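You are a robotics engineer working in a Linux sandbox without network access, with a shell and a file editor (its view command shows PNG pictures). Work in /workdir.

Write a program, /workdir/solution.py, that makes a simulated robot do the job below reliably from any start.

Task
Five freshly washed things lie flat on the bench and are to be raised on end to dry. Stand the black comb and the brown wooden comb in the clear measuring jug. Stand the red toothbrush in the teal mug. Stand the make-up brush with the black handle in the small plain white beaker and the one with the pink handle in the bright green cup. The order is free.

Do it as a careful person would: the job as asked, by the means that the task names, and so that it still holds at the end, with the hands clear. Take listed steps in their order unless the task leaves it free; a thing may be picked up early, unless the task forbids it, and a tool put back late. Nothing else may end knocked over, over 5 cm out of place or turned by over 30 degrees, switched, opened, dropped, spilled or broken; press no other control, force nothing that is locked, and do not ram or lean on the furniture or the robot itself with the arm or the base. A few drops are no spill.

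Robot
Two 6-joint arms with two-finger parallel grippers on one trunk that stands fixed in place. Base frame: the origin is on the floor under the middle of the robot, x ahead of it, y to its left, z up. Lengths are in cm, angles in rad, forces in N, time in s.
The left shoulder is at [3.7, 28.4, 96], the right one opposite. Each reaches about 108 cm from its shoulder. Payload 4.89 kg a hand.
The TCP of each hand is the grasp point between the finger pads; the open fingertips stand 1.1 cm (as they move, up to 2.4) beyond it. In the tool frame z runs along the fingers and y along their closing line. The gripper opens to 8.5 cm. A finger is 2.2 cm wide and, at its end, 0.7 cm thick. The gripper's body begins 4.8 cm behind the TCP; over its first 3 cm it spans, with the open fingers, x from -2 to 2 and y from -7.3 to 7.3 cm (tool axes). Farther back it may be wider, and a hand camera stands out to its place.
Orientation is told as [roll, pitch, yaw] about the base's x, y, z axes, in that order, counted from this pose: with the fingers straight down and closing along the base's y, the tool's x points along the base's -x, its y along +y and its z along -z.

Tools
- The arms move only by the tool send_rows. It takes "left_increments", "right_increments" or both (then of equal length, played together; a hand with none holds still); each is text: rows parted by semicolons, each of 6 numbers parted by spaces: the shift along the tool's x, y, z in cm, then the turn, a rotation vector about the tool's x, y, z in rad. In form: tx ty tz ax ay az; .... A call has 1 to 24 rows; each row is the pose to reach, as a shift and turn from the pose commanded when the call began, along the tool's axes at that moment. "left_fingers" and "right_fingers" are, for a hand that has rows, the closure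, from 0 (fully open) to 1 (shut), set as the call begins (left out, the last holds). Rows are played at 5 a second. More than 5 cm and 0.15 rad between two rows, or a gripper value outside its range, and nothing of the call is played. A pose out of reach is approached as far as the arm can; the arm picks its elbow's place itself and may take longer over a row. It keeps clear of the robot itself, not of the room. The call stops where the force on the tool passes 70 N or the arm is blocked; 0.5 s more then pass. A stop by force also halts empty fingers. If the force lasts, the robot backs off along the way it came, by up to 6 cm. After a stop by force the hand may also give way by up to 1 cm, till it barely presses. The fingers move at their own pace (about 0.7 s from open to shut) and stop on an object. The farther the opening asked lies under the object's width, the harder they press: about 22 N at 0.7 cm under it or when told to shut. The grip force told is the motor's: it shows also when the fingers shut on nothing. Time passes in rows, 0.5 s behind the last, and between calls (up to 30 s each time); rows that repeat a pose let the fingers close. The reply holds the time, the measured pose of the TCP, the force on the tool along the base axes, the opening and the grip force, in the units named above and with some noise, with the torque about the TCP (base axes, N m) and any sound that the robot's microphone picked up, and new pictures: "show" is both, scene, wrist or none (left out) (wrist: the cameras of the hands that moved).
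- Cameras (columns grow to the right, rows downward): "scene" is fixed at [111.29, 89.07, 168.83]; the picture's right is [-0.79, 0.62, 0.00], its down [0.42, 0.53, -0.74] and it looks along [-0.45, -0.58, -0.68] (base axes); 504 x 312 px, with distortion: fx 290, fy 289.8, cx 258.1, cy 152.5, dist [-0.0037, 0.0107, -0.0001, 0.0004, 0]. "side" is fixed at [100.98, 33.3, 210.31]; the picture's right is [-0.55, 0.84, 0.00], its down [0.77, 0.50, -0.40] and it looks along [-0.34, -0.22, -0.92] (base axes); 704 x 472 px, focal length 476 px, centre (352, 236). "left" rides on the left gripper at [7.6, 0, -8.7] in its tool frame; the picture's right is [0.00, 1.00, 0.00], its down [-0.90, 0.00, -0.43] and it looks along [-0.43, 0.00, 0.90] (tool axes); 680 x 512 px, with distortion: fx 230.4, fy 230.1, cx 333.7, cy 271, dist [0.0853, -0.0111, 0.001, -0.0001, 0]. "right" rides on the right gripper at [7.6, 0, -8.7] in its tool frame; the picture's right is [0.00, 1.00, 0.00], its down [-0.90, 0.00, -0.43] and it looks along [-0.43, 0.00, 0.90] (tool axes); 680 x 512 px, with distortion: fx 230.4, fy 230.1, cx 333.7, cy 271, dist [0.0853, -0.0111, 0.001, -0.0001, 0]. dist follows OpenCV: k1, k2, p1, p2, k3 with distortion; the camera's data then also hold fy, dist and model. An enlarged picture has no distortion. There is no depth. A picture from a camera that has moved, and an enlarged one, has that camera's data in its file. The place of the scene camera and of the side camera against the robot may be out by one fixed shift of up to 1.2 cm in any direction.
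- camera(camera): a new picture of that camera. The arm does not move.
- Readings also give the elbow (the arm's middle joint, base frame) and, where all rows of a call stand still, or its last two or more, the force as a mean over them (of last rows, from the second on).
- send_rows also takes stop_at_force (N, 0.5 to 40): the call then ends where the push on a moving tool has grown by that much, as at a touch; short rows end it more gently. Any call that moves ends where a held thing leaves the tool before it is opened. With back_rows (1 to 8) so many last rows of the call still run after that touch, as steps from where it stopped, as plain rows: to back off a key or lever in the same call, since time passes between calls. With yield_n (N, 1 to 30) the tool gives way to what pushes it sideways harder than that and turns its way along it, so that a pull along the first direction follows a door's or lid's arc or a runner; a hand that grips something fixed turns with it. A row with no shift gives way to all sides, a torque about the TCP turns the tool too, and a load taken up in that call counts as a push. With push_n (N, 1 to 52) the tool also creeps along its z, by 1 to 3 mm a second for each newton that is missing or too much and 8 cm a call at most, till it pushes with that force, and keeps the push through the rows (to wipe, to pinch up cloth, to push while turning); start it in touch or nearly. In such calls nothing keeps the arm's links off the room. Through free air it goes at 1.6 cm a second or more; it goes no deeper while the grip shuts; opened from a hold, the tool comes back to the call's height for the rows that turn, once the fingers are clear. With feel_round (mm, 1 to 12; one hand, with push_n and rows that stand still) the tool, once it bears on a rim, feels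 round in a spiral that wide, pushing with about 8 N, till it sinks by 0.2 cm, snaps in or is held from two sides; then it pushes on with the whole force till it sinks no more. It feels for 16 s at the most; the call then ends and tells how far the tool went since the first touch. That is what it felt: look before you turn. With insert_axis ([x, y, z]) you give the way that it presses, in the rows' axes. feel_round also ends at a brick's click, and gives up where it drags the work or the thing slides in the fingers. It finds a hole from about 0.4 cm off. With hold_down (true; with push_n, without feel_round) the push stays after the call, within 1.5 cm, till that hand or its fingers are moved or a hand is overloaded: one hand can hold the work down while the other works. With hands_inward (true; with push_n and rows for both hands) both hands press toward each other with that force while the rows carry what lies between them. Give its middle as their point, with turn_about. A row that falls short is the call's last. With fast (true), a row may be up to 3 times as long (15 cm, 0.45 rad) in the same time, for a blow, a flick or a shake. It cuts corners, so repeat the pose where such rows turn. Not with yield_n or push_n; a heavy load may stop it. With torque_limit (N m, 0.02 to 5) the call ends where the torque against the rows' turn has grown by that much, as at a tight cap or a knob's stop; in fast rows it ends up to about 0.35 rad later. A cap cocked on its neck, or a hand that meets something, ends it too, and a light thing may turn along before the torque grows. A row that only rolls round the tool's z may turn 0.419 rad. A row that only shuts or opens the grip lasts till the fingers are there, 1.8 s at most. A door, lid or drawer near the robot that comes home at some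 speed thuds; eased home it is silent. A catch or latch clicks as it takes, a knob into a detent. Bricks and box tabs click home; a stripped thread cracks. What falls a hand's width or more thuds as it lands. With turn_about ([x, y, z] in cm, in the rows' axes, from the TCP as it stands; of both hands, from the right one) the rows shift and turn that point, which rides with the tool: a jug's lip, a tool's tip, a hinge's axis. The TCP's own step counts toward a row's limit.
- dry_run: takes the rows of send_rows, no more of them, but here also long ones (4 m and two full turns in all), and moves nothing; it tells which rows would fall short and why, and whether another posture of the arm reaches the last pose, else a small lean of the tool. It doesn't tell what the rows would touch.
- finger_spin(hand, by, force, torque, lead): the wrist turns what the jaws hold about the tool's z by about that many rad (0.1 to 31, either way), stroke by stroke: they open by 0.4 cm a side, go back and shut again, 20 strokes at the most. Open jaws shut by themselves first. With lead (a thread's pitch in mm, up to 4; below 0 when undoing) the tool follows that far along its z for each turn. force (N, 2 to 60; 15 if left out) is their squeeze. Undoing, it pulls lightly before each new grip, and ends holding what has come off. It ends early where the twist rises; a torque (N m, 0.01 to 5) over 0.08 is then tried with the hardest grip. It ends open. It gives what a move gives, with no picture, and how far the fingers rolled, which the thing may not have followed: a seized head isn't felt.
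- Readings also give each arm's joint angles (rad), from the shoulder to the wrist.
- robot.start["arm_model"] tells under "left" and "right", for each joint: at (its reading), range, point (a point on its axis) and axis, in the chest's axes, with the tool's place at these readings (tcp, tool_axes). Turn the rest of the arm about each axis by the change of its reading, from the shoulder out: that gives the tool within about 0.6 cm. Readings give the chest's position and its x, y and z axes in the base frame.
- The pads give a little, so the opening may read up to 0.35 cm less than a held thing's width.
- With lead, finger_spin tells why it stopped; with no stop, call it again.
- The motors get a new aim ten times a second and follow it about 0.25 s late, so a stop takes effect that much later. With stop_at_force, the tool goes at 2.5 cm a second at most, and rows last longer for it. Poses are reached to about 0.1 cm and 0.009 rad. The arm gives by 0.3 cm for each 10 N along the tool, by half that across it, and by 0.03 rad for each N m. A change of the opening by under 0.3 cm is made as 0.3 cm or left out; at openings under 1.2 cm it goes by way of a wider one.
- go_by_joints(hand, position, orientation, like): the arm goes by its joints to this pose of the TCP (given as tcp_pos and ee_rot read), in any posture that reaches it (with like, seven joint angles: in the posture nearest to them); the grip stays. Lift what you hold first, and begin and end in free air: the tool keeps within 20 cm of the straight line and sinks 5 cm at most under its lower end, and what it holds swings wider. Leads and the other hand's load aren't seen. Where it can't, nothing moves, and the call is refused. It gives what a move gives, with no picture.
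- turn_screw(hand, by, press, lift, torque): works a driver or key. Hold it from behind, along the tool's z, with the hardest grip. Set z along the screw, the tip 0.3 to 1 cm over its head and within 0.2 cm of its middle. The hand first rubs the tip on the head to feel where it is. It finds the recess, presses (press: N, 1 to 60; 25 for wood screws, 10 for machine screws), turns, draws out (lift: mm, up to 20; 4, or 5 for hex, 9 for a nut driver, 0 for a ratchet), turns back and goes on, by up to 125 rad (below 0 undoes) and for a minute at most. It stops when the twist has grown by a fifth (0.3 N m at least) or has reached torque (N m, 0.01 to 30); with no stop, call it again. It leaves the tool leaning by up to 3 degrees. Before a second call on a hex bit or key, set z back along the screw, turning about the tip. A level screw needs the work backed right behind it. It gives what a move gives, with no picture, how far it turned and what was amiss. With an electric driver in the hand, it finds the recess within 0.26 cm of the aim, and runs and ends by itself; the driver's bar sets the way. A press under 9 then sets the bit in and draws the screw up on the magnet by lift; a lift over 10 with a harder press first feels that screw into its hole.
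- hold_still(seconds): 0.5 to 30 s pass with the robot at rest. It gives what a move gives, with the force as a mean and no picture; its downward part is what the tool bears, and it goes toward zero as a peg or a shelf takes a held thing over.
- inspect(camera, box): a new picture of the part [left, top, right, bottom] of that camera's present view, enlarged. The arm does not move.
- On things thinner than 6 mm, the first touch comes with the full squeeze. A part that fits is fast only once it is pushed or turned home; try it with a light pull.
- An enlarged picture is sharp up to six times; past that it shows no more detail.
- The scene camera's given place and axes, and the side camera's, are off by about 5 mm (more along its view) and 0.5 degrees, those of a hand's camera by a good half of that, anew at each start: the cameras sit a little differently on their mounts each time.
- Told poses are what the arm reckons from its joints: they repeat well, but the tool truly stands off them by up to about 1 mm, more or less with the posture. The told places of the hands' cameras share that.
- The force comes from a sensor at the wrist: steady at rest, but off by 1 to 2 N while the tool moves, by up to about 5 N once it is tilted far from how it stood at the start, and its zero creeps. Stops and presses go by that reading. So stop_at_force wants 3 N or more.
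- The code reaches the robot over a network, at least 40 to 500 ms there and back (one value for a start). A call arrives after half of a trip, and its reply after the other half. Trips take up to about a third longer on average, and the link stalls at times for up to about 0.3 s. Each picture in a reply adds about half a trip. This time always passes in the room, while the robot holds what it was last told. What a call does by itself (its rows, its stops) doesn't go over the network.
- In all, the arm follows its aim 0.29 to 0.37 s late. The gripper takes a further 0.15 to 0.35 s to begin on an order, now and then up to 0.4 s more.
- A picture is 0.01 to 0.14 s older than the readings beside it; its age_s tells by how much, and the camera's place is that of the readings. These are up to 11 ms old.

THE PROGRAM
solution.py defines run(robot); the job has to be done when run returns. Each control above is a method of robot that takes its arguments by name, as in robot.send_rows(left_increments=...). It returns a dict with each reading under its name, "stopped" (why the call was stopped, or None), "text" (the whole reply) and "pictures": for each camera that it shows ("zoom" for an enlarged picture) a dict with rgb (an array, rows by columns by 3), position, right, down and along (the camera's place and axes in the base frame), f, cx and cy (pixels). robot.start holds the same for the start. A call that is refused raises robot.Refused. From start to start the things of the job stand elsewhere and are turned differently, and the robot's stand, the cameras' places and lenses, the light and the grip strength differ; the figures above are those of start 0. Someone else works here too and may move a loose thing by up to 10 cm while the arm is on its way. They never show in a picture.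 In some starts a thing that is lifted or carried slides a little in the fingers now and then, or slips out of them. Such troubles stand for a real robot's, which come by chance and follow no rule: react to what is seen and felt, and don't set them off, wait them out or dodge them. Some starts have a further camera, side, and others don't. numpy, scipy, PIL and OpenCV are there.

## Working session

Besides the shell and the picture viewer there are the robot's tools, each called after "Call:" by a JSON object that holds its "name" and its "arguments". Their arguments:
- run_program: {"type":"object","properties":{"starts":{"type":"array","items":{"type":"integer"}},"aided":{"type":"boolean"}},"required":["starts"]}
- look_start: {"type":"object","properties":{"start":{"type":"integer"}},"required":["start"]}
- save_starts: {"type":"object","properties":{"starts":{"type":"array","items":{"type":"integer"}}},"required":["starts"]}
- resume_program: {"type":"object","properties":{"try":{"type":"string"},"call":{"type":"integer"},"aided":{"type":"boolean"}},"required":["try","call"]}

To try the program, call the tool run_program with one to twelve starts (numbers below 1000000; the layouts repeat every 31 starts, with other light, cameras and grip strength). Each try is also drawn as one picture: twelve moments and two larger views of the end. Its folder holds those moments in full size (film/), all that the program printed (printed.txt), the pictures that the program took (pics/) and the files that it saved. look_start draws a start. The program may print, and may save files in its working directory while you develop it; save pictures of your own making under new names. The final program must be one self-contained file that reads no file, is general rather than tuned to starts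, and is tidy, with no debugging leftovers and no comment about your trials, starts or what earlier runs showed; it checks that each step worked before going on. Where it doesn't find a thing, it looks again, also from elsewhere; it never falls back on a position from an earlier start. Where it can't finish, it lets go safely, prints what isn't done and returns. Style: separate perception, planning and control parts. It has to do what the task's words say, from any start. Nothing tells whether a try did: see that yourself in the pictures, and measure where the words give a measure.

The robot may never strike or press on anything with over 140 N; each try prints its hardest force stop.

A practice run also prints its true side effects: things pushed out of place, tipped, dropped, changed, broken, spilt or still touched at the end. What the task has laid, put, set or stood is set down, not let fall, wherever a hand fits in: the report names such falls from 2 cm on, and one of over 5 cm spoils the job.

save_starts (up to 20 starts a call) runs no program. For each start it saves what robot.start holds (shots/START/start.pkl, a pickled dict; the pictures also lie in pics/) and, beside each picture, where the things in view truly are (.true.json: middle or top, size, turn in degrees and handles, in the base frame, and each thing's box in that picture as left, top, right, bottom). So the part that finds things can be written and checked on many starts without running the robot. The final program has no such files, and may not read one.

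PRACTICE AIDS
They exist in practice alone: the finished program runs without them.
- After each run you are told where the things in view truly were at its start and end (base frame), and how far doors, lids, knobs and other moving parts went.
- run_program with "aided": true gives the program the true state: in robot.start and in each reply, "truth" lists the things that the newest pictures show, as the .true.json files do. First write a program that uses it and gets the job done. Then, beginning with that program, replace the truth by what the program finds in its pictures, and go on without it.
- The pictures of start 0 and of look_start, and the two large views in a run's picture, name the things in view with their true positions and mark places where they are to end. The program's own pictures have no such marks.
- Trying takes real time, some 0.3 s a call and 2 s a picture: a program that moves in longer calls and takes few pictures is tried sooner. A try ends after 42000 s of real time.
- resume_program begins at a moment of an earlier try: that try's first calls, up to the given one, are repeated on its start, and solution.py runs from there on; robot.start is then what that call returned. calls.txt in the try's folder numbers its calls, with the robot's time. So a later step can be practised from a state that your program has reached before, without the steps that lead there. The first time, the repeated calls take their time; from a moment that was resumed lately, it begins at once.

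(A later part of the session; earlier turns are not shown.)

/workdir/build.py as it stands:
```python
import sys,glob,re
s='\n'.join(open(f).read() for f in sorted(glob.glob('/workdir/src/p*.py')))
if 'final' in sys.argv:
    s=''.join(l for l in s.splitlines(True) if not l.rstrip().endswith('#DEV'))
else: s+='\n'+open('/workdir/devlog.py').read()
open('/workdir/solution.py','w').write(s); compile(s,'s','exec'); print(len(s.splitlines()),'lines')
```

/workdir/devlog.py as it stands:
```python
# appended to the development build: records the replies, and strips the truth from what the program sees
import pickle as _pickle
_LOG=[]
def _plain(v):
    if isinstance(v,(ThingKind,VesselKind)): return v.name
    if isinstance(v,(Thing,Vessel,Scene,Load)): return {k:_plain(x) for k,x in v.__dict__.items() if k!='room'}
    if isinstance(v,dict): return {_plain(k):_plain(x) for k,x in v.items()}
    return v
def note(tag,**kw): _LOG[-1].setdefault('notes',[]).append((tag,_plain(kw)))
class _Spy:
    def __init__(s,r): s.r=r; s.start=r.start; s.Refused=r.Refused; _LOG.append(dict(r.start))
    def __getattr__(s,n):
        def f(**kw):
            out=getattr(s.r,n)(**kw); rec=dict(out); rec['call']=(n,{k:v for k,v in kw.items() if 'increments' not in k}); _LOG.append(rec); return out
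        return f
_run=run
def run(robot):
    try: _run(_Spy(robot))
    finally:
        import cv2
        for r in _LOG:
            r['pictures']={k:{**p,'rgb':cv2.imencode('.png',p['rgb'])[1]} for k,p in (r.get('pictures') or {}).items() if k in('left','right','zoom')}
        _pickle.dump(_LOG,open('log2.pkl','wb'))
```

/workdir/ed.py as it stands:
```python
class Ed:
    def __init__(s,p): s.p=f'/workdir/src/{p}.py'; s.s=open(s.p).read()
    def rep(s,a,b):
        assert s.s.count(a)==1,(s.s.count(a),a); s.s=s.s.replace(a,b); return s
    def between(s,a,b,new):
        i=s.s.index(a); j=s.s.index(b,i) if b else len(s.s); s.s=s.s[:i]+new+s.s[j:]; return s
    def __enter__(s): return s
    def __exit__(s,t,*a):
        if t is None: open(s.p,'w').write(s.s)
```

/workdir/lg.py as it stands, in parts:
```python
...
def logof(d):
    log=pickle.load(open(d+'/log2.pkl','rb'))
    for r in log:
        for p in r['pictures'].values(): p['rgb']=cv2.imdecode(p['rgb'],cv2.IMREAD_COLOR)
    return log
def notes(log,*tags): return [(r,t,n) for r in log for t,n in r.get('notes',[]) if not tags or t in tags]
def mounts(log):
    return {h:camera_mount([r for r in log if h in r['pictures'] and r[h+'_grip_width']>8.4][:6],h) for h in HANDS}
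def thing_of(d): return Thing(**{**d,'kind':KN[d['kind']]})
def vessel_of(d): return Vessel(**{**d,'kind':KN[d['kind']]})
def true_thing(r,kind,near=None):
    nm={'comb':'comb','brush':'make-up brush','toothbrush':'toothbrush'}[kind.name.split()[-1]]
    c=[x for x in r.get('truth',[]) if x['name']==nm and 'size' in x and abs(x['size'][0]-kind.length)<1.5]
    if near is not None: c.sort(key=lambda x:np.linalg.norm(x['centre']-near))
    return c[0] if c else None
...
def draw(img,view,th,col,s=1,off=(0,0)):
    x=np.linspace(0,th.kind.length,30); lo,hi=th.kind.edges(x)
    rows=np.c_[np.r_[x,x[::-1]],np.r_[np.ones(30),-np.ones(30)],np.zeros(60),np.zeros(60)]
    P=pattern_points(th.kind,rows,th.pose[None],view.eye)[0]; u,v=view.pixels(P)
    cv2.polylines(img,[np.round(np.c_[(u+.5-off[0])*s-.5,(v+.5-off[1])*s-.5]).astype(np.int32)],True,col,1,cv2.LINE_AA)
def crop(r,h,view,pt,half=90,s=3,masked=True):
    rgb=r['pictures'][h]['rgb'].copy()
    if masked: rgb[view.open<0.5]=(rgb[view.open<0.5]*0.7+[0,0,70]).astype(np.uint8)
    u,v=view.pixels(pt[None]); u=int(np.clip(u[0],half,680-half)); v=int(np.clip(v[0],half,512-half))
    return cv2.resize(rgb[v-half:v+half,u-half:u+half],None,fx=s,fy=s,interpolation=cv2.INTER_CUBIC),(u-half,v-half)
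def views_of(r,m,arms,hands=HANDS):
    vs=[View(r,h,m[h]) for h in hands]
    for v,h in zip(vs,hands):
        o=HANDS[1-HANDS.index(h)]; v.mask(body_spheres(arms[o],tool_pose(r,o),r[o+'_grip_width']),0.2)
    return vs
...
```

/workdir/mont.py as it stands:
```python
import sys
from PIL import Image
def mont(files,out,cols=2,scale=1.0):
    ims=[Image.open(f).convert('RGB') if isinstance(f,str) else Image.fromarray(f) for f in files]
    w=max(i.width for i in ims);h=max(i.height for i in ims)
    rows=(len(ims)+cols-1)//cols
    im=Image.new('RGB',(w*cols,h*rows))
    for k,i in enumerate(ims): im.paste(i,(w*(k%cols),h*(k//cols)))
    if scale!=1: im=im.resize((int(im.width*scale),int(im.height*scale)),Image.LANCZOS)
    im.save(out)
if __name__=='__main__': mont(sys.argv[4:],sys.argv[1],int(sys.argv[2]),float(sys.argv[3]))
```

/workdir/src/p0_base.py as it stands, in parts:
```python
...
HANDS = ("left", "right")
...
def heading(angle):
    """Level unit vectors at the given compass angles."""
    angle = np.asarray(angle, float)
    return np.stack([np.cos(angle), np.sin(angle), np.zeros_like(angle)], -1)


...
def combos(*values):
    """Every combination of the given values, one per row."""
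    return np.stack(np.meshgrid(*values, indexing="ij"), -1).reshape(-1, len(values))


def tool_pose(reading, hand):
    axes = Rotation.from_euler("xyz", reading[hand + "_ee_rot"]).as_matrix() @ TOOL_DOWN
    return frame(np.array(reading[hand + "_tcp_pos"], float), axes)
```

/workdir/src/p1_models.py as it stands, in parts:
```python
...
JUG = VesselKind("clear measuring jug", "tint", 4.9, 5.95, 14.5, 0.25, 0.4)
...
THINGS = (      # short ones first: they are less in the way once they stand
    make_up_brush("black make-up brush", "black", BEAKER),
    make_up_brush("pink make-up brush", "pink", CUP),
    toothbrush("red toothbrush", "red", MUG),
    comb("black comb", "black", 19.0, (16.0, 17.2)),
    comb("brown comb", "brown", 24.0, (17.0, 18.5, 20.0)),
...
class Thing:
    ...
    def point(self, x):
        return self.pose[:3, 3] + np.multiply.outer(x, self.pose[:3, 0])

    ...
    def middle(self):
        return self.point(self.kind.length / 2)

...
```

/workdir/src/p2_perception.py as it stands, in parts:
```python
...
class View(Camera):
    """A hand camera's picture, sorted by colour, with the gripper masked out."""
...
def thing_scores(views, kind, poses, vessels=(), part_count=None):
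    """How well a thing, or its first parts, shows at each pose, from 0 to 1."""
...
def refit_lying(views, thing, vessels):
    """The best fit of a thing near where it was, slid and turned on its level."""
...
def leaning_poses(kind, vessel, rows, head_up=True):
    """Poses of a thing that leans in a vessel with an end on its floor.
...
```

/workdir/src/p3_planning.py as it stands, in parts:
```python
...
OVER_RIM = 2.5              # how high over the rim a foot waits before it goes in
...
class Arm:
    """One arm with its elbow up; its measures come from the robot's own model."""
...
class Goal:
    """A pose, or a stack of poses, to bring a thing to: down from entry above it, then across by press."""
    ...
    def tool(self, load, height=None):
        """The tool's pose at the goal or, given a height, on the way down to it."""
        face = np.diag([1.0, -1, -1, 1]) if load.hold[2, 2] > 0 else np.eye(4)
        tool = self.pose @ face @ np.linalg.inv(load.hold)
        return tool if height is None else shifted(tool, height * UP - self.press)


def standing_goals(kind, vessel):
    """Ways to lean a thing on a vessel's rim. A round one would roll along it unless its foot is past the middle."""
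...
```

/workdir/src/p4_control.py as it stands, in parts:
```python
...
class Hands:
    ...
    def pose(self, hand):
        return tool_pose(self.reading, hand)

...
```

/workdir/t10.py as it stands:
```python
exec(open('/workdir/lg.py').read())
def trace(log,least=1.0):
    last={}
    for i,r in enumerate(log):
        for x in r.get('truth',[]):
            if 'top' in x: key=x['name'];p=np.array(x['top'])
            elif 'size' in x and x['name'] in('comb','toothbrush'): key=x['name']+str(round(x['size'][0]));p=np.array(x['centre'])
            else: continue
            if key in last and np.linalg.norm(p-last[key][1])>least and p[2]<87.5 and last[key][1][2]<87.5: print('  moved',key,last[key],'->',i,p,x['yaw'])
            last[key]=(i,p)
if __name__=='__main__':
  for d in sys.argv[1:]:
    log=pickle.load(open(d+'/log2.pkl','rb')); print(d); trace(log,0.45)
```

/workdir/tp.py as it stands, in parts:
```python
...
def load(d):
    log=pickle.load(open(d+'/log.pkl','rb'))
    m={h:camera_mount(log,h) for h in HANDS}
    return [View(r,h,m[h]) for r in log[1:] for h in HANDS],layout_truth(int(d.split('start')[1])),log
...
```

Call:
{"name": "run_program", "arguments": {"starts": [5,6,9,21], "aided": true}}

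```text
start 5: the program ran to its end; ended at 447 s after 160 calls; force stops 0; side effects: none; picture: runs/010_start5/film.png
truly, at the start (base frame, cm): toothbrush middle [69.5, -59.1, 86.7], turned -58.0 degrees; tooth mug top [62.0, -35.0, 86.5], turned 154.0 degrees; comb middle [75.1, 48.0, 86.2], turned 61.0 degrees; bench jug top [67.8, 13.7, 86.4], turned -15.0 degrees; comb middle [69.2, 28.8, 86.2], turned 161.0 degrees; make-up brush middle [86.3, -16.0, 87.0], turned -86.0 degrees; rinse beaker top [62.1, -3.5, 86.5], turned 65.0 degrees; make-up brush middle [91.2, -16.0, 87.0], turned -95.0 degrees; soda cup top [64.8, -18.2, 86.5], turned -35.0 degrees; tooth mug middle [62.0, -35.0, 91.0], turned 154.0 degrees; bench jug middle [69.2, 13.3, 93.2], turned -15.0 degrees; weighing cup middle [64.8, -18.2, 89.8], turned -35.0 degrees; rinsing beaker middle [62.1, -3.5, 90.0], turned 65.0 degrees; heated roller middle [90.0, -39.9, 89.0], turned -90.0 degrees; ultraviolet steriliser box start button middle [87.8, 15.9, 91.2], slid to -0.0 (shut 0.0, open 0.3); ultraviolet steriliser box lid middle [89.9, 29.0, 91.7], turned to -0.0 degrees (shut 0.0, open 100.0)
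truly, at the end (base frame, cm): toothbrush middle [64.1, -35.7, 95.3], turned -14.0 degrees; tooth mug top [62.0, -35.0, 86.5], turned 154.0 degrees; comb middle [68.8, 9.8, 95.7], turned 105.0 degrees; bench jug top [67.7, 13.6, 86.4], turned -13.0 degrees; comb middle [68.9, 18.0, 98.1], turned -106.0 degrees; make-up brush middle [63.3, -3.0, 93.3], turned 26.0 degrees; rinse beaker top [62.1, -3.5, 86.5], turned 65.0 degrees; make-up brush middle [66.5, -18.6, 92.7], turned -1.0 degrees; soda cup top [64.8, -18.2, 86.5], turned -35.0 degrees; tooth mug middle [62.0, -35.0, 91.0], turned 154.0 degrees
truly, parts that move: ultraviolet steriliser box start button slides from 0 (shut) to 3 (open) mm: -0 at the start, -0 to -0 on the way, -0 at the end; ultraviolet steriliser box lid turns from 0 (shut) to 100 (open) degrees: -0 at the start, -0 to -0 on the way, -0 at the end; brush washer pad turns from 0 (shut) to 360 (open) degrees: 0 at the start, 0 to 0 on the way, 0 at the end; brush washer switch slides from 0 (shut) to 18 (open) mm: 0 at the start, 0 to 0 on the way, 0 at the end; nail lamp timer button slides from 0 (shut) to 3 (open) mm: -0 at the start, -0 to -0 on the way, -0 at the end; wax warmer dial turns from 0 (shut) to 180 (open) degrees: 0 at the start, 0 to 0 on the way, 0 at the end; straightener arm turns from 0 (shut) to 9 (open) degrees: 9 at the start, 9 to 9 on the way, 9 at the end; hair straightener heat slider slides from 0 (shut) to 24 (open) mm: 0 at the start, 0 to 0 on the way, 0 at the end
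survey 86.0 [0.72, 0.73, 0.65, 0.61] [('black m', 0.74, 0), ('pink ma', 0.81, 0), ('red too', 0.64, 0), ('black c', 0.75, 0), ('brown c', 0.88, 0)]
  touch -0.02 85.98
black m h0.70 0.2 v0.68 0.3 v0.67 0.4 st 0.75
pink ma h0.91 0.0 v0.72 0.2 v0.71 0.2 st 0.71
  sight 0.56 0.2
red too h0.75 0.1 v0.77 0.1 v0.79 0.1 st 0.72
black c h0.51 0.2 v0.32 0.3 v0.34 0.2 st 0.56
  watcher 10.9
brown c h0.70 1.0 v0.25 0.3 v0.29 0.1 st 0.56
survey 85.98 [0.65, 0.66, 0.57, 0.48] [('black m', 0.6, 1), ('pink ma', 0.65, 1), ('red too', 0.62, 1), ('black c', 0.36, 1), ('brown c', 0.64, 1)]
All five things are seen standing in their vessels.

start 6: the program ran to its end; ended at 483 s after 164 calls; force stops 0; side effects: none; picture: runs/010_start6/film.png
truly, at the start (base frame, cm): toothbrush middle [60.9, -37.3, 86.7], turned 84.0 degrees; tooth mug top [71.4, -32.9, 86.5], turned -53.0 degrees; comb middle [72.3, 64.3, 86.2], turned -149.0 degrees; bench jug top [70.2, 18.2, 86.4], turned -98.0 degrees; comb middle [67.9, 43.9, 86.2], turned -86.0 degrees; make-up brush middle [86.3, -6.0, 87.0], turned -86.0 degrees; rinse beaker top [77.6, 1.0, 86.5], turned -178.0 degrees; make-up brush middle [91.2, -6.0, 87.0], turned -95.0 degrees; soda cup top [73.6, -11.9, 86.5], turned 69.0 degrees; bench jug middle [70.0, 16.8, 93.2], turned -98.0 degrees; weighing cup middle [73.6, -11.9, 89.8], turned 69.0 degrees; tooth mug middle [71.4, -32.9, 91.0], turned -53.0 degrees; rinsing beaker middle [77.6, 1.0, 90.0], turned -178.0 degrees; ultraviolet steriliser box start button middle [87.8, 25.9, 91.2], slid to -0.0 (shut 0.0, open 0.3); heated roller middle [90.0, -19.5, 89.0], turned -90.0 degrees; heated roller middle [91.2, -24.7, 89.0], turned -90.0 degrees
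truly, at the end (base frame, cm): toothbrush middle [73.1, -32.9, 94.8], turned 2.0 degrees; tooth mug top [71.3, -32.9, 86.5], turned -53.0 degrees; comb middle [74.2, 17.1, 95.7], turned 165.0 degrees; bench jug top [70.2, 18.2, 86.4], turned -98.0 degrees; comb middle [69.1, 13.7, 98.1], turned 74.0 degrees; make-up brush middle [78.8, 1.6, 93.3], turned 26.0 degrees; rinse beaker top [77.6, 1.0, 86.5], turned -178.0 degrees; make-up brush middle [75.0, -10.9, 92.7], turned 28.0 degrees; soda cup top [73.6, -11.9, 86.5], turned 69.0 degrees; tooth mug middle [71.3, -32.9, 91.0], turned -53.0 degrees
truly, parts that move: ultraviolet steriliser box start button slides from 0 (shut) to 3 (open) mm: -0 at the start, -0 to -0 on the way, -0 at the end; electric toothbrush power button slides from 0 (shut) to 3 (open) mm: -0 at the start, -0 to -0 on the way, -0 at the end; brush washer switch slides from 0 (shut) to 18 (open) mm: 0 at the start, 0 to 0 on the way, 0 at the end; ultraviolet steriliser box lid turns from 0 (shut) to 100 (open) degrees: -0 at the start, -0 to -0 on the way, -0 at the end; brush washer pad turns from 0 (shut) to 360 (open) degrees: 0 at the start, 0 to 0 on the way, 0 at the end; straightener arm turns from 0 (shut) to 9 (open) degrees: 9 at the start, 9 to 9 on the way, 9 at the end; wax warmer dial turns from 0 (shut) to 180 (open) degrees: 0 at the start, 0 to 0 on the way, 0 at the end; nail lamp tray slides from 0 (shut) to 100 (open) mm: 0 at the start, 0 to 0 on the way, 0 at the end
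survey 86.25 [0.6, 0.74, 0.63, 0.53] [('black m', 0.75, 0), ('pink ma', 0.82, 0), ('red too', 0.68, 0), ('black c', 0.86, 0), ('brown c', 0.92, 0)]
  touch -0.21 86.04
black m h0.72 0.4 v0.69 0.1 v0.62 0.1 st 0.69
pink ma h0.90 0.4 v0.67 0.1 v0.66 0.0 st 0.73
red too h0.64 0.3 v0.73 0.2 v0.75 0.2 st 0.69
black c h0.77 1.0 h0.74 0.1 v0.39 0.1 v0.34 0.1 st 0.70
brown c h0.90 0.1 v0.40 0.2 v0.36 0.2 st 0.79
survey 86.0 [0.56, 0.61, 0.51, 0.38] [('black m', 0.76, 1), ('pink ma', 0.57, 1), ('red too', 0.69, 1), ('black c', 0.38, 1), ('brown c', 0.7, 1)]
All five things are seen standing in their vessels.

start 9: the program ran to its end; ended at 510 s after 182 calls; force stops 0; side effects: none; picture: runs/010_start9/film.png
truly, at the start (base frame, cm): toothbrush middle [72.3, -66.2, 86.7], turned 106.0 degrees; tooth mug top [84.4, -43.9, 86.5], turned -93.0 degrees; comb middle [80.0, 40.0, 86.2], turned -90.0 degrees; bench jug top [79.8, 18.1, 86.4], turned -94.0 degrees; comb middle [72.3, 48.2, 86.2], turned -106.0 degrees; make-up brush middle [91.3, -11.0, 87.0], turned -86.0 degrees; rinse beaker top [73.0, -4.8, 86.5], turned 128.0 degrees; make-up brush middle [96.2, -11.0, 87.0], turned -95.0 degrees; soda cup top [84.0, -16.7, 86.5], turned 4.0 degrees; bench jug middle [79.7, 16.6, 93.2], turned -94.0 degrees; rinsing beaker middle [73.0, -4.8, 90.0], turned 128.0 degrees; weighing cup middle [84.0, -16.7, 89.8], turned 4.0 degrees
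truly, at the end (base frame, cm): toothbrush middle [86.1, -43.8, 94.8], turned -2.0 degrees; tooth mug top [84.4, -43.9, 86.5], turned -93.0 degrees; comb middle [83.9, 17.2, 95.7], turned 166.0 degrees; bench jug top [79.8, 18.1, 86.4], turned -94.0 degrees; comb middle [79.9, 13.4, 98.2], turned 90.0 degrees; make-up brush middle [74.2, -4.3, 93.3], turned 28.0 degrees; rinse beaker top [73.0, -4.8, 86.5], turned 128.0 degrees; make-up brush middle [85.6, -16.1, 92.7], turned 17.0 degrees; soda cup top [84.0, -16.7, 86.5], turned 4.0 degrees
truly, parts that move: ultraviolet steriliser box start button slides from 0 (shut) to 3 (open) mm: -0 at the start, -0 to -0 on the way, -0 at the end; brush washer pad turns from 0 (shut) to 360 (open) degrees: 0 at the start, 0 to 0 on the way, 0 at the end; brush washer switch slides from 0 (shut) to 18 (open) mm: 0 at the start, 0 to 0 on the way, 0 at the end; electric toothbrush power button slides from 0 (shut) to 3 (open) mm: -0 at the start, -0 to -0 on the way, -0 at the end; ultraviolet steriliser box lid turns from 0 (shut) to 100 (open) degrees: -0 at the start, -0 to -0 on the way, -0 at the end; wax warmer dial turns from 0 (shut) to 180 (open) degrees: 0 at the start, 0 to 0 on the way, 0 at the end; straightener arm turns from 0 (shut) to 9 (open) degrees: 9 at the start, 9 to 9 on the way, 9 at the end; nail lamp tray slides from 0 (shut) to 100 (open) mm: 0 at the start, 0 to 0 on the way, 0 at the end
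survey 86.25 [0.54, 0.6, 0.6, 0.43] [('black m', 0.71, 0), ('pink ma', 0.76, 0), ('red too', 0.53, 0), ('black c', 0.64, 0), ('brown c', 0.92, 0)]
  plan black make-up brush right [3.   0.26 0.1  0.  ] False 4
  sight 0.67 0.3
  sight 0.53 0.8
  touch -0.29 85.96
  sight 0.85 0.9
black m h0.70 0.6 v0.64 0.2 v0.62 0.4 st 0.69
pink ma h0.90 0.1 v0.68 0.1 v0.72 0.2 st 0.69
red too h0.61 0.1 v0.70 0.3 v0.73 0.3 st 0.80
black c h0.73 0.2 v0.42 0.3 v0.40 0.4 st 0.55
brown c h0.78 0.1 v0.36 0.2 v0.38 0.1 st 0.68
survey 85.96 [0.56, 0.54, 0.46, 0.35] [('black m', 0.65, 1), ('pink ma', 0.6, 1), ('red too', 0.47, 1), ('black c', 0.36, 1), ('brown c', 0.57, 1)]
All five things are seen standing in their vessels.

start 21: the program ran to its end; ended at 476 s after 164 calls; force stops 0; side effects: none; picture: runs/010_start21/film.png
truly, at the start (base frame, cm): toothbrush middle [68.9, -70.7, 86.7], turned 120.0 degrees; tooth mug top [60.1, -37.0, 86.5], turned -94.0 degrees; comb middle [68.4, 37.5, 86.2], turned 64.0 degrees; bench jug top [69.0, 15.0, 86.4], turned 90.0 degrees; comb middle [57.0, 50.9, 86.2], turned -76.0 degrees; make-up brush middle [81.3, -11.0, 87.0], turned -86.0 degrees; rinse beaker top [73.2, -2.9, 86.5], turned -42.0 degrees; make-up brush middle [86.2, -11.0, 87.0], turned -95.0 degrees; soda cup top [69.6, -16.8, 86.5], turned 61.0 degrees; bench jug middle [69.0, 16.5, 93.2], turned 90.0 degrees; tooth mug middle [60.1, -37.0, 91.0], turned -94.0 degrees; weighing cup middle [69.6, -16.8, 89.8], turned 61.0 degrees; ultraviolet steriliser box start button middle [82.8, 20.9, 91.2], slid to -0.0 (shut 0.0, open 0.3); rinsing beaker middle [73.2, -2.9, 90.0], turned -42.0 degrees; ultraviolet steriliser box lid middle [84.9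, 34.0, 91.7], turned to -0.0 degrees (shut 0.0, open 100.0); ultraviolet steriliser box middle [85.0, 31.6, 88.5], turned -90.0 degrees
truly, at the end (base frame, cm): toothbrush middle [61.8, -37.5, 94.8], turned -16.0 degrees; tooth mug top [60.1, -37.0, 86.5], turned -94.0 degrees; comb middle [70.3, 13.6, 94.6], turned 171.0 degrees; bench jug top [69.2, 15.1, 86.4], turned 81.0 degrees; comb middle [70.4, 13.1, 96.5], turned 123.0 degrees; make-up brush middle [74.2, -2.1, 93.3], turned 35.0 degrees; rinse beaker top [73.2, -2.9, 86.5], turned -42.0 degrees; make-up brush middle [71.2, -16.6, 92.7], turned 9.0 degrees; soda cup top [69.5, -16.8, 86.5], turned 61.0 degrees; tooth mug middle [60.1, -37.0, 91.0], turned -94.0 degrees; toothbrush head middle [88.8, -78.0, 104.9], turned -90.0 degrees; gel nail swatch middle [82.0, 53.8, 86.5], turned -96.0 degrees
truly, parts that move: ultraviolet steriliser box start button slides from 0 (shut) to 3 (open) mm: -0 at the start, -0 to -0 on the way, -0 at the end; ultraviolet steriliser box lid turns from 0 (shut) to 100 (open) degrees: -0 at the start, -0 to -0 on the way, -0 at the end; brush washer pad turns from 0 (shut) to 360 (open) degrees: 0 at the start, 0 to 0 on the way, 0 at the end; brush washer switch slides from 0 (shut) to 18 (open) mm: 0 at the start, 0 to 0 on the way, 0 at the end; nail lamp timer button slides from 0 (shut) to 3 (open) mm: -0 at the start, -0 to -0 on the way, -0 at the end; wax warmer dial turns from 0 (shut) to 180 (open) degrees: 0 at the start, 0 to 0 on the way, 0 at the end; roller heater switch slides from 0 (shut) to 18 (open) mm: 0 at the start, 0 to 0 on the way, 0 at the end; straightener arm turns from 0 (shut) to 9 (open) degrees: 9 at the start, 9 to 9 on the way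, 9 at the end
survey 85.75 [0.63, 0.64, 0.59, 0.5] [('black m', 0.76, 0), ('pink ma', 0.83, 0), ('red too', 0.61, 0), ('black c', 0.79, 0), ('brown c', 0.91, 0)]
  touch 0.18 85.93
black m h0.67 0.5 v0.70 0.1 v0.63 0.1 st 0.68
pink ma h0.81 0.3 v0.78 0.1 v0.74 0.1 st 0.68
red too h0.69 0.2 v0.77 0.1 v0.73 0.1 st 0.72
black c h0.83 0.1 v0.41 0.2 v0.44 0.3 st 0.59
brown c h0.84 0.4 v0.37 0.3 v0.32 0.3 st 0.70
survey 85.93 [0.64, 0.62, 0.58, 0.4] [('black m', 0.62, 1), ('pink ma', 0.58, 1), ('red too', 0.69, 1), ('black c', 0.32, 1), ('brown c', 0.74, 1)]
All five things are seen standing in their vessels.
```

```bash
cd /workdir
cat > t16.py <<'EOF'
exec(open('/workdir/lg.py').read())
# the last watcher / own views after the last release, and final truth
ims=[]
for d in sys.argv[1:]:
    log=logof(d); m=mounts(log); arms={h:Arm(log[0],h) for h in HANDS}
    r,t,n=[q for q in notes(log,'look') if len(q[2]['hands'])==2][-1]
    jug=vessel_of(n['scene']['vessels'][JUG.name]); v=View(r,'right',m['right'])
    ims.append(crop(r,'right',v,jug.mouth,130,1.6,False)[0])
    last={}
    for r in log[-8:]:
        for x in r['truth']:
            if 'size' in x and x['name'] in('comb','toothbrush','make-up brush'): last[(x['name'][:5],round(x['size'][0]),round(x['centre'][1]/8) if 'make' in x['name'] else 0)]=(x['tilt'],x['foot_top_z'])
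    print(d,last)
cv2.imwrite('v.png',np.hstack(ims)[...,::-1])
EOF
python3 t16.py runs/010_start*
```

```text
runs/010_start21 {('tooth', 18, 0): (62, [86.5, 103.1]), ('comb', 19, 0): (59, [86.2, 102.9]), ('comb', 24, 0): (57, [86.3, 106.8]), ('make-', 15, 0): (59, [86.3, 100.3]), ('make-', 15, -2): (49, [86.4, 99.0])}
runs/010_start5 {('tooth', 18, 0): (73, [86.5, 104.2]), ('comb', 19, 0): (76, [86.4, 104.9]), ('comb', 24, 0): (76, [86.4, 109.8]), ('make-', 15, 0): (60, [86.3, 100.3]), ('make-', 15, -2): (50, [86.3, 99.2])}
runs/010_start6 {('tooth', 18, 0): (62, [86.5, 103.1]), ('comb', 19, 0): (77, [86.4, 105.0]), ('comb', 24, 0): (77, [86.4, 109.9]), ('make-', 15, 0): (59, [86.4, 100.2]), ('make-', 15, -1): (50, [86.3, 99.1])}
runs/010_start9 {('tooth', 18, 0): (62, [86.5, 103.1]), ('comb', 19, 0): (78, [86.4, 105.1]), ('comb', 24, 0): (77, [86.4, 109.9]), ('make-', 15, -1): (60, [86.3, 100.3]), ('make-', 15, -2): (50, [86.3, 99.2])}
```

View /workdir/v.png

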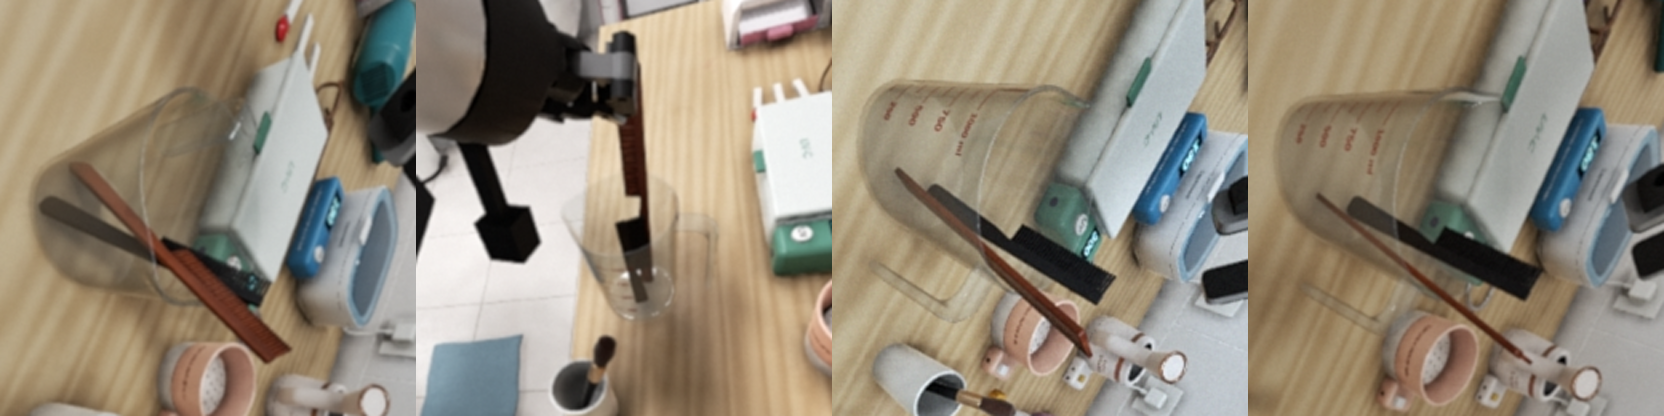

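```bash
cd /workdir && cat > e4.py <<'EOF'
from ed import Ed
with Ed('p3_planning') as e:
    e.between('def standing_goals','def lying_goals','''def standing_goals(kind, vessel):
    """Ways to lean a thing on a vessel's rim, steeply enough for its foot not to skid."""
    shape = vessel.kind
    spins = [0] if kind.flat else [0, -0.4, 0.4, -0.8, 0.8]
    bearing, lean, spin, gap = combos(np.radians(np.arange(0, 360, 15)), np.radians([10, 13, 16, 19]), spins, [0.2, 0.9]).T
    out, depth = heading(bearing), shape.height - shape.floor
    foot = shape.rim - shape.wall - 0.8 - depth * np.tan(lean)
    poses = leaning_poses(kind, vessel, np.c_[out[:, :2] * foot[:, None], bearing, spin, gap])
    cost = 3 * gap + (spin / 0.6) ** 2 + 15 * abs(lean - np.radians(11))
    return Goal(poses, out * (np.maximum(foot, 0.6) * (gap < 0.5))[:, None], cost, depth + OVER_RIM)


''')
EOF
python3 e4.py && python3 build.py && cat > fin.py <<'EOF'
import pickle,sys,numpy as np
for d in sys.argv[1:]:
    log=pickle.load(open(d+'/log2.pkl','rb')); last={}
    for r in log[-12:]:
        for x in r.get('truth',[]):
            if 'size' in x and x['name'] in('comb','toothbrush','make-up brush'):
                k=x['name'][:4]+str(round(x['size'][0]))
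                if 'make' in k: k+=str(round(x['centre'][1]))
                last[k]=x['tilt']
    print(d[5:],last)
EOF
```

```text
1805 lines
```

Call:
{"name": "run_program", "arguments": {"starts": [20,22,16], "aided": true}}

```text
start 20: the program ran to its end; ended at 748 s after 230 calls; force stops 0; side effects: none; picture: runs/011_start20/film.png
truly, at the start (base frame, cm): toothbrush middle [60.0, -37.6, 86.7], turned -35.0 degrees; tooth mug top [74.0, -18.0, 86.5], turned 96.0 degrees; comb middle [67.8, 35.6, 86.2], turned -2.0 degrees; bench jug top [65.5, 16.0, 86.4], turned 120.0 degrees; comb middle [62.3, 51.9, 86.2], turned 103.0 degrees; make-up brush middle [81.3, -11.0, 87.0], turned -86.0 degrees; rinse beaker top [64.8, -5.6, 86.5], turned -73.0 degrees; make-up brush middle [86.2, -11.0, 87.0], turned -95.0 degrees; soda cup top [62.0, -16.0, 86.5], turned -90.0 degrees; bench jug middle [64.8, 17.3, 93.2], turned 120.0 degrees; weighing cup middle [62.0, -16.0, 89.8], turned -90.0 degrees; rinsing beaker middle [64.8, -5.6, 90.0], turned -73.0 degrees; tooth mug middle [74.0, -18.0, 91.0], turned 96.0 degrees; ultraviolet steriliser box start button middle [82.8, 20.9, 91.2], slid to -0.0 (shut 0.0, open 0.3); heated roller middle [85.0, -24.5, 89.0], turned -90.0 degrees; ultraviolet steriliser box lid middle [84.9, 34.0, 91.7], turned to -0.0 degrees (shut 0.0, open 100.0)
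truly, at the end (base frame, cm): toothbrush middle [74.5, -15.8, 95.5], turned 80.0 degrees; tooth mug top [74.0, -18.0, 86.5], turned 96.0 degrees; comb middle [68.6, 19.0, 95.8], turned -133.0 degrees; bench jug top [65.5, 16.0, 86.4], turned 120.0 degrees; comb middle [63.1, 11.8, 98.2], turned 60.0 degrees; make-up brush middle [66.4, -6.6, 93.9], turned -28.0 degrees; rinse beaker top [64.8, -5.6, 86.5], turned -73.0 degrees; make-up brush middle [63.7, -15.6, 92.7], turned 8.0 degrees; soda cup top [62.0, -16.0, 86.5], turned -90.0 degrees; toothbrush head middle [88.8, -78.0, 104.9], turned -90.0 degrees; gel nail swatch middle [82.0, 53.8, 86.5], turned -96.0 degrees
truly, parts that move: ultraviolet steriliser box start button slides from 0 (shut) to 3 (open) mm: -0 at the start, -0 to -0 on the way, -0 at the end; ultraviolet steriliser box lid turns from 0 (shut) to 100 (open) degrees: -0 at the start, -0 to -0 on the way, -0 at the end; electric toothbrush power button slides from 0 (shut) to 3 (open) mm: -0 at the start, -0 to -0 on the way, -0 at the end; brush washer pad turns from 0 (shut) to 360 (open) degrees: 0 at the start, 0 to 0 on the way, 0 at the end; brush washer switch slides from 0 (shut) to 18 (open) mm: 0 at the start, 0 to 0 on the way, 0 at the end; wax warmer dial turns from 0 (shut) to 180 (open) degrees: 0 at the start, 0 to 0 on the way, 0 at the end; roller heater switch slides from 0 (shut) to 18 (open) mm: 0 at the start, 0 to 0 on the way, 0 at the end
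survey 86.0 [0.7, 0.73, 0.7, 0.57] [('black m', 0.72, 0), ('pink ma', 0.77, 0), ('red too', 0.65, 0), ('black c', 0.81, 0), ('brown c', 0.93, 0)]
  plan black make-up brush right [ 4.5  -0.26  0.    3.14] False 4
  touch -0.04 85.96
black m h0.69 0.5 v0.71 0.2 v0.63 0.2 st 0.61
pink ma h0.92 0.5 v0.73 0.1 v0.76 0.1 st 0.71
red too
Setback: it is no longer where it was. Looking at the bench again.
survey 85.95 [0.7, 0.66, 0.6, 0.57] [('black m', 0.45, 1), ('pink ma', 0.6, 1), ('red too', 0.65, 0), ('black c', 0.81, 0), ('brown c', 0.93, 0)]
red too
Setback: it is no longer where it was. Looking at the bench again.
survey 85.95 [0.7, 0.65, 0.59, 0.58] [('black m', 0.45, 1), ('pink ma', 0.61, 1), ('red too', 0.63, 0), ('black c', 0.81, 0), ('brown c', 0.93, 0)]
  no touch
black c h0.53 1.0 h0.00 0.0 v0.45 0.1 v0.46 0.2 st 0.56
brown c h0.73 2.4 h0.63 0.3 v0.40 0.2 v0.36 0.2 st 0.60
  sight 0.46 0.5
  sight 0.68 0.8
red too h0.95 0.3 v0.70 0.1 v0.68 0.1 st 0.57
survey 85.95 [0.64, 0.66, 0.58, 0.48] [('black m', 0.45, 1), ('pink ma', 0.6, 1), ('red too', 0.47, 1), ('black c', 0.47, 1), ('brown c', 0.61, 1)]
All five things are seen standing in their vessels.

start 22: the program ran to its end; ended at 703 s after 233 calls; force stops 0; side effects: none; picture: runs/011_start22/film.png
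truly, at the start (base frame, cm): toothbrush middle [81.6, -32.0, 86.7], turned 92.0 degrees; tooth mug top [67.2, -25.6, 86.5], turned 147.0 degrees; comb middle [82.1, 41.3, 86.2], turned 95.0 degrees; bench jug top [74.0, 22.5, 86.4], turned 1.0 degrees; comb middle [69.1, 55.3, 86.2], turned -75.0 degrees; make-up brush middle [91.3, -6.0, 87.0], turned -86.0 degrees; rinse beaker top [76.6, -0.1, 86.5], turned -27.0 degrees; make-up brush middle [96.2, -6.0, 87.0], turned -95.0 degrees; soda cup top [81.6, -14.5, 86.5], turned -125.0 degrees; bench jug middle [75.5, 22.5, 93.2], turned 1.0 degrees; rinsing beaker middle [76.6, -0.1, 90.0], turned -27.0 degrees
truly, at the end (base frame, cm): toothbrush middle [69.4, -25.6, 95.4], turned 1.0 degrees; tooth mug top [67.2, -25.6, 86.5], turned 147.0 degrees; comb middle [76.6, 18.5, 95.9], turned 143.0 degrees; bench jug top [74.0, 22.5, 86.4], turned 1.0 degrees; comb middle [74.3, 24.9, 96.5], turned -113.0 degrees; make-up brush middle [78.4, 0.3, 93.9], turned 16.0 degrees; rinse beaker top [76.6, -0.1, 86.5], turned -27.0 degrees; make-up brush middle [84.4, -14.4, 93.9], turned -4.0 degrees; soda cup top [81.6, -14.5, 86.5], turned -125.0 degrees
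truly, parts that move: ultraviolet steriliser box start button slides from 0 (shut) to 3 (open) mm: -0 at the start, -0 to -0 on the way, -0 at the end; brush washer switch slides from 0 (shut) to 18 (open) mm: 0 at the start, 0 to 0 on the way, 0 at the end; brush washer pad turns from 0 (shut) to 360 (open) degrees: 0 at the start, 0 to 0 on the way, 0 at the end; electric toothbrush power button slides from 0 (shut) to 3 (open) mm: -0 at the start, -0 to -0 on the way, -0 at the end; ultraviolet steriliser box lid turns from 0 (shut) to 100 (open) degrees: -0 at the start, -0 to -0 on the way, -0 at the end; straightener arm turns from 0 (shut) to 9 (open) degrees: 9 at the start, 9 to 9 on the way, 9 at the end; nail lamp tray slides from 0 (shut) to 100 (open) mm: 0 at the start, 0 to 0 on the way, 0 at the end; nail lamp timer button slides from 0 (shut) to 3 (open) mm: -0 at the start, -0 to -0 on the way, -0 at the end
survey 86.0 [0.65, 0.74, 0.55, 0.43] [('black m', 0.76, 0), ('pink ma', 0.78, 0), ('black c', 0.68, 0), ('brown c', 0.85, 0)]
  plan black make-up brush left [ 1.5  -0.26  0.1   3.14] False 5
  touch -0.05 85.95
black m h0.00 0.0 v0.76 0.1 v0.71 0.2 st 0.61
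pink ma h0.79 0.6 v0.75 0.1 v0.78 0.1 st 0.71
red too h0.50 0.5 v0.77 0.1 v0.78 0.1 st 0.49
  plan black comb left [ 7.5  -0.26  0.    3.14] False 2
black c h0.86 0.2 v0.43 0.3 v0.36 0.3 st 0.57
  watcher 10.7
brown c h0.71 0.4 v0.21 0.1 v0.18 0.2 st 0.57
survey 85.95 [0.6, 0.64, 0.53, 0.33] [('black m', 0.57, 1), ('pink ma', 0.41, 1), ('red too', 0.6, 1), ('black c', 0.31, 1), ('brown c', 0.64, 1)]
All five things are seen standing in their vessels.

start 16: the program ran to its end; ended at 561 s after 196 calls; force stops 0; side effects: none; picture: runs/011_start16/film.png
truly, at the start (base frame, cm): toothbrush middle [86.3, -55.6, 86.7], turned 177.0 degrees; tooth mug top [62.3, -52.0, 86.5], turned 38.0 degrees; comb middle [77.6, 36.3, 86.2], turned 103.0 degrees; bench jug top [70.0, 10.4, 86.4], turned 114.0 degrees; comb middle [60.2, 37.5, 86.2], turned -86.0 degrees; make-up brush middle [86.3, -16.0, 87.0], turned -86.0 degrees; rinse beaker top [74.2, -4.9, 86.5], turned 97.0 degrees; make-up brush middle [91.2, -16.0, 87.0], turned -95.0 degrees; soda cup top [71.0, -28.5, 86.5], turned 72.0 degrees; bench jug middle [69.4, 11.7, 93.2], turned 114.0 degrees; tooth mug middle [62.3, -52.0, 91.0], turned 38.0 degrees; rinsing beaker middle [74.2, -4.9, 90.0], turned 97.0 degrees; ultraviolet steriliser box start button middle [87.8, 15.9, 91.2], slid to -0.0 (shut 0.0, open 0.3)
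truly, at the end (base frame, cm): toothbrush middle [63.8, -52.8, 94.8], turned -26.0 degrees; tooth mug top [62.3, -52.0, 86.5], turned 38.0 degrees; comb middle [73.7, 12.5, 95.8], turned -146.0 degrees; bench jug top [70.0, 10.4, 86.4], turned 114.0 degrees; comb middle [68.9, 5.7, 98.2], turned 76.0 degrees; make-up brush middle [75.9, -4.3, 93.9], turned 8.0 degrees; rinse beaker top [74.1, -4.9, 86.5], turned 98.0 degrees; make-up brush middle [72.7, -28.6, 92.7], turned -6.0 degrees; soda cup top [71.0, -28.5, 86.5], turned 72.0 degrees; tooth mug middle [62.3, -52.0, 91.0], turned 38.0 degrees
truly, parts that move: ultraviolet steriliser box start button slides from 0 (shut) to 3 (open) mm: -0 at the start, -0 to -0 on the way, -0 at the end; brush washer pad turns from 0 (shut) to 360 (open) degrees: 0 at the start, 0 to 0 on the way, 0 at the end; ultraviolet steriliser box lid turns from 0 (shut) to 100 (open) degrees: -0 at the start, -0 to -0 on the way, -0 at the end; brush washer switch slides from 0 (shut) to 18 (open) mm: 0 at the start, 0 to 0 on the way, 0 at the end; nail lamp timer button slides from 0 (shut) to 3 (open) mm: -0 at the start, -0 to -0 on the way, -0 at the end; wax warmer dial turns from 0 (shut) to 180 (open) degrees: 0 at the start, 0 to 0 on the way, 0 at the end; straightener arm turns from 0 (shut) to 9 (open) degrees: 9 at the start, 9 to 9 on the way, 9 at the end; electric toothbrush power button slides from 0 (shut) to 3 (open) mm: -0 at the start, -0 to -0 on the way, -0 at the end
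survey 86.0 [0.69, 0.64, 0.64, 0.51] [('black m', 0.79, 0), ('pink ma', 0.81, 0), ('red too', 0.68, 0), ('black c', 0.72, 0), ('brown c', 0.85, 0)]
  touch -0.01 85.99
black m h0.66 0.6 v0.71 0.2 v0.65 0.1 st 0.66
pink ma h0.88 0.4 v0.79 0.0 v0.80 0.0 st 0.75
  watcher 11.7
red too h0.56 0.5 v0.74 0.1 v0.74 0.1 st 0.52
  plan black comb left [ 7.5  -0.26  0.    3.14] False 2
black c
Setback: it slipped out of the fingers. Looking at the bench again.
survey 85.99 [0.66, 0.59, 0.54, 0.51] [('black m', 0.5, 1), ('pink ma', 0.7, 1), ('red too', 0.65, 1), ('black c', 0.78, 0), ('brown c', 0.86, 0)]
black c h0.74 0.1 v0.41 0.0 v0.39 0.2 st 0.70
brown c h0.82 0.1 v0.32 0.2 v0.31 0.2 st 0.67
survey 85.99 [0.66, 0.59, 0.48, 0.46] [('black m', 0.5, 1), ('pink ma', 0.7, 1), ('red too', 0.66, 1), ('black c', 0.34, 1), ('brown c', 0.59, 1)]
All five things are seen standing in their vessels.
```

```bash
cd /workdir && python3 fin.py runs/011_start*; python3 t10.py runs/011_start*
```

```text
011_start16 {'toot18': 62, 'comb19': 79, 'comb24': 78, 'make15-4': 80, 'make15-29': 49}
011_start20 {'toot18': 79, 'comb19': 79, 'comb24': 79, 'make15-7': 79, 'make15-16': 49}
011_start22 {'toot18': 77, 'comb19': 84, 'comb24': 56, 'make150': 79, 'make15-14': 79}
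runs/011_start16
runs/011_start20
  moved comb19 (132, array([67.8, 35.6, 86.3])) -> 133 [67.9 35.6 86.9] -2.0
runs/011_start22
  moved comb19 (159, array([78.3, 41.3, 87.1])) -> 160 [78.4 41.4 86.3] -90.0
```

```bash
cd /workdir
cat > t17.py <<'EOF'
exec(open('/workdir/lg.py').read())
# single-hand looks (hover / low): overlay of the scene's thing and the refit
log=logof(sys.argv[1]); m=mounts(log); arms={h:Arm(log[0],h) for h in HANDS}; ims=[]; kind=[k for k in THINGS if k.name.startswith(sys.argv[2])][0]
for i,r in enumerate(log):
    for t,n in r.get('notes',[]):
        if t=='look' and len(n['hands'])==1 and kind.name in n['scene']['things']:
            h=n['hands'][0]; th=thing_of(n['scene']['things'][kind.name]); tool=tool_pose(r,h)
            if np.linalg.norm(tool[:3,3]-th.point(kind.grips[0]))>(float(sys.argv[3]) if len(sys.argv)>3 else 16) or th.pose[2,0]>.6: continue
            ves=[vessel_of(x) for x in n['scene']['vessels'].values()]; vs=views_of(r,m,arms,[h]); fit=refit_lying(vs,th,ves); x=true_thing(r,kind,th.middle)
            print(i,h,'fit %.2f'%fit.score,[float(thing_scores(vs,kind,fit.pose[None],ves,c)[0].round(2)) for c in (1,2)],fit.middle.round(1),x and x['centre'],r[h+'_ee_rot'])
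            im,off=crop(r,h,vs[0],th.middle,200,1.1); draw(im,vs[0],th,(0,255,0),1.1,off); draw(im,vs[0],fit,(255,0,255),1.1,off); ims.append(im)
rows=[np.hstack(ims[j:j+4]+[ims[0]*0]*(4-len(ims[j:j+4]))) for j in range(0,len(ims),4)]
cv2.imwrite('v.png',np.vstack(rows)[...,::-1])
EOF
python3 t17.py runs/011_start20 red
```

```text
93 right fit 0.41 [0.62, 0.38] [ 59.6 -37.4  86.4] [60.0, -37.6, 86.7] [-0.004, 0.634, -0.609]
109 right fit 0.40 [0.63, 0.39] [ 59.6 -37.4  86.4] [60.0, -37.6, 86.7] [-0.002, 0.634, -0.608]
190 right fit 0.46 [0.6, 0.43] [ 59.6 -37.4  86.4] [60.0, -37.6, 86.7] [-0.004, 0.634, -0.607]
193 right fit 0.68 [0.43, 0.63] [ 60.2 -37.8  86.4] [60.0, -37.6, 86.7] [0.001, 0.627, -0.597]
```

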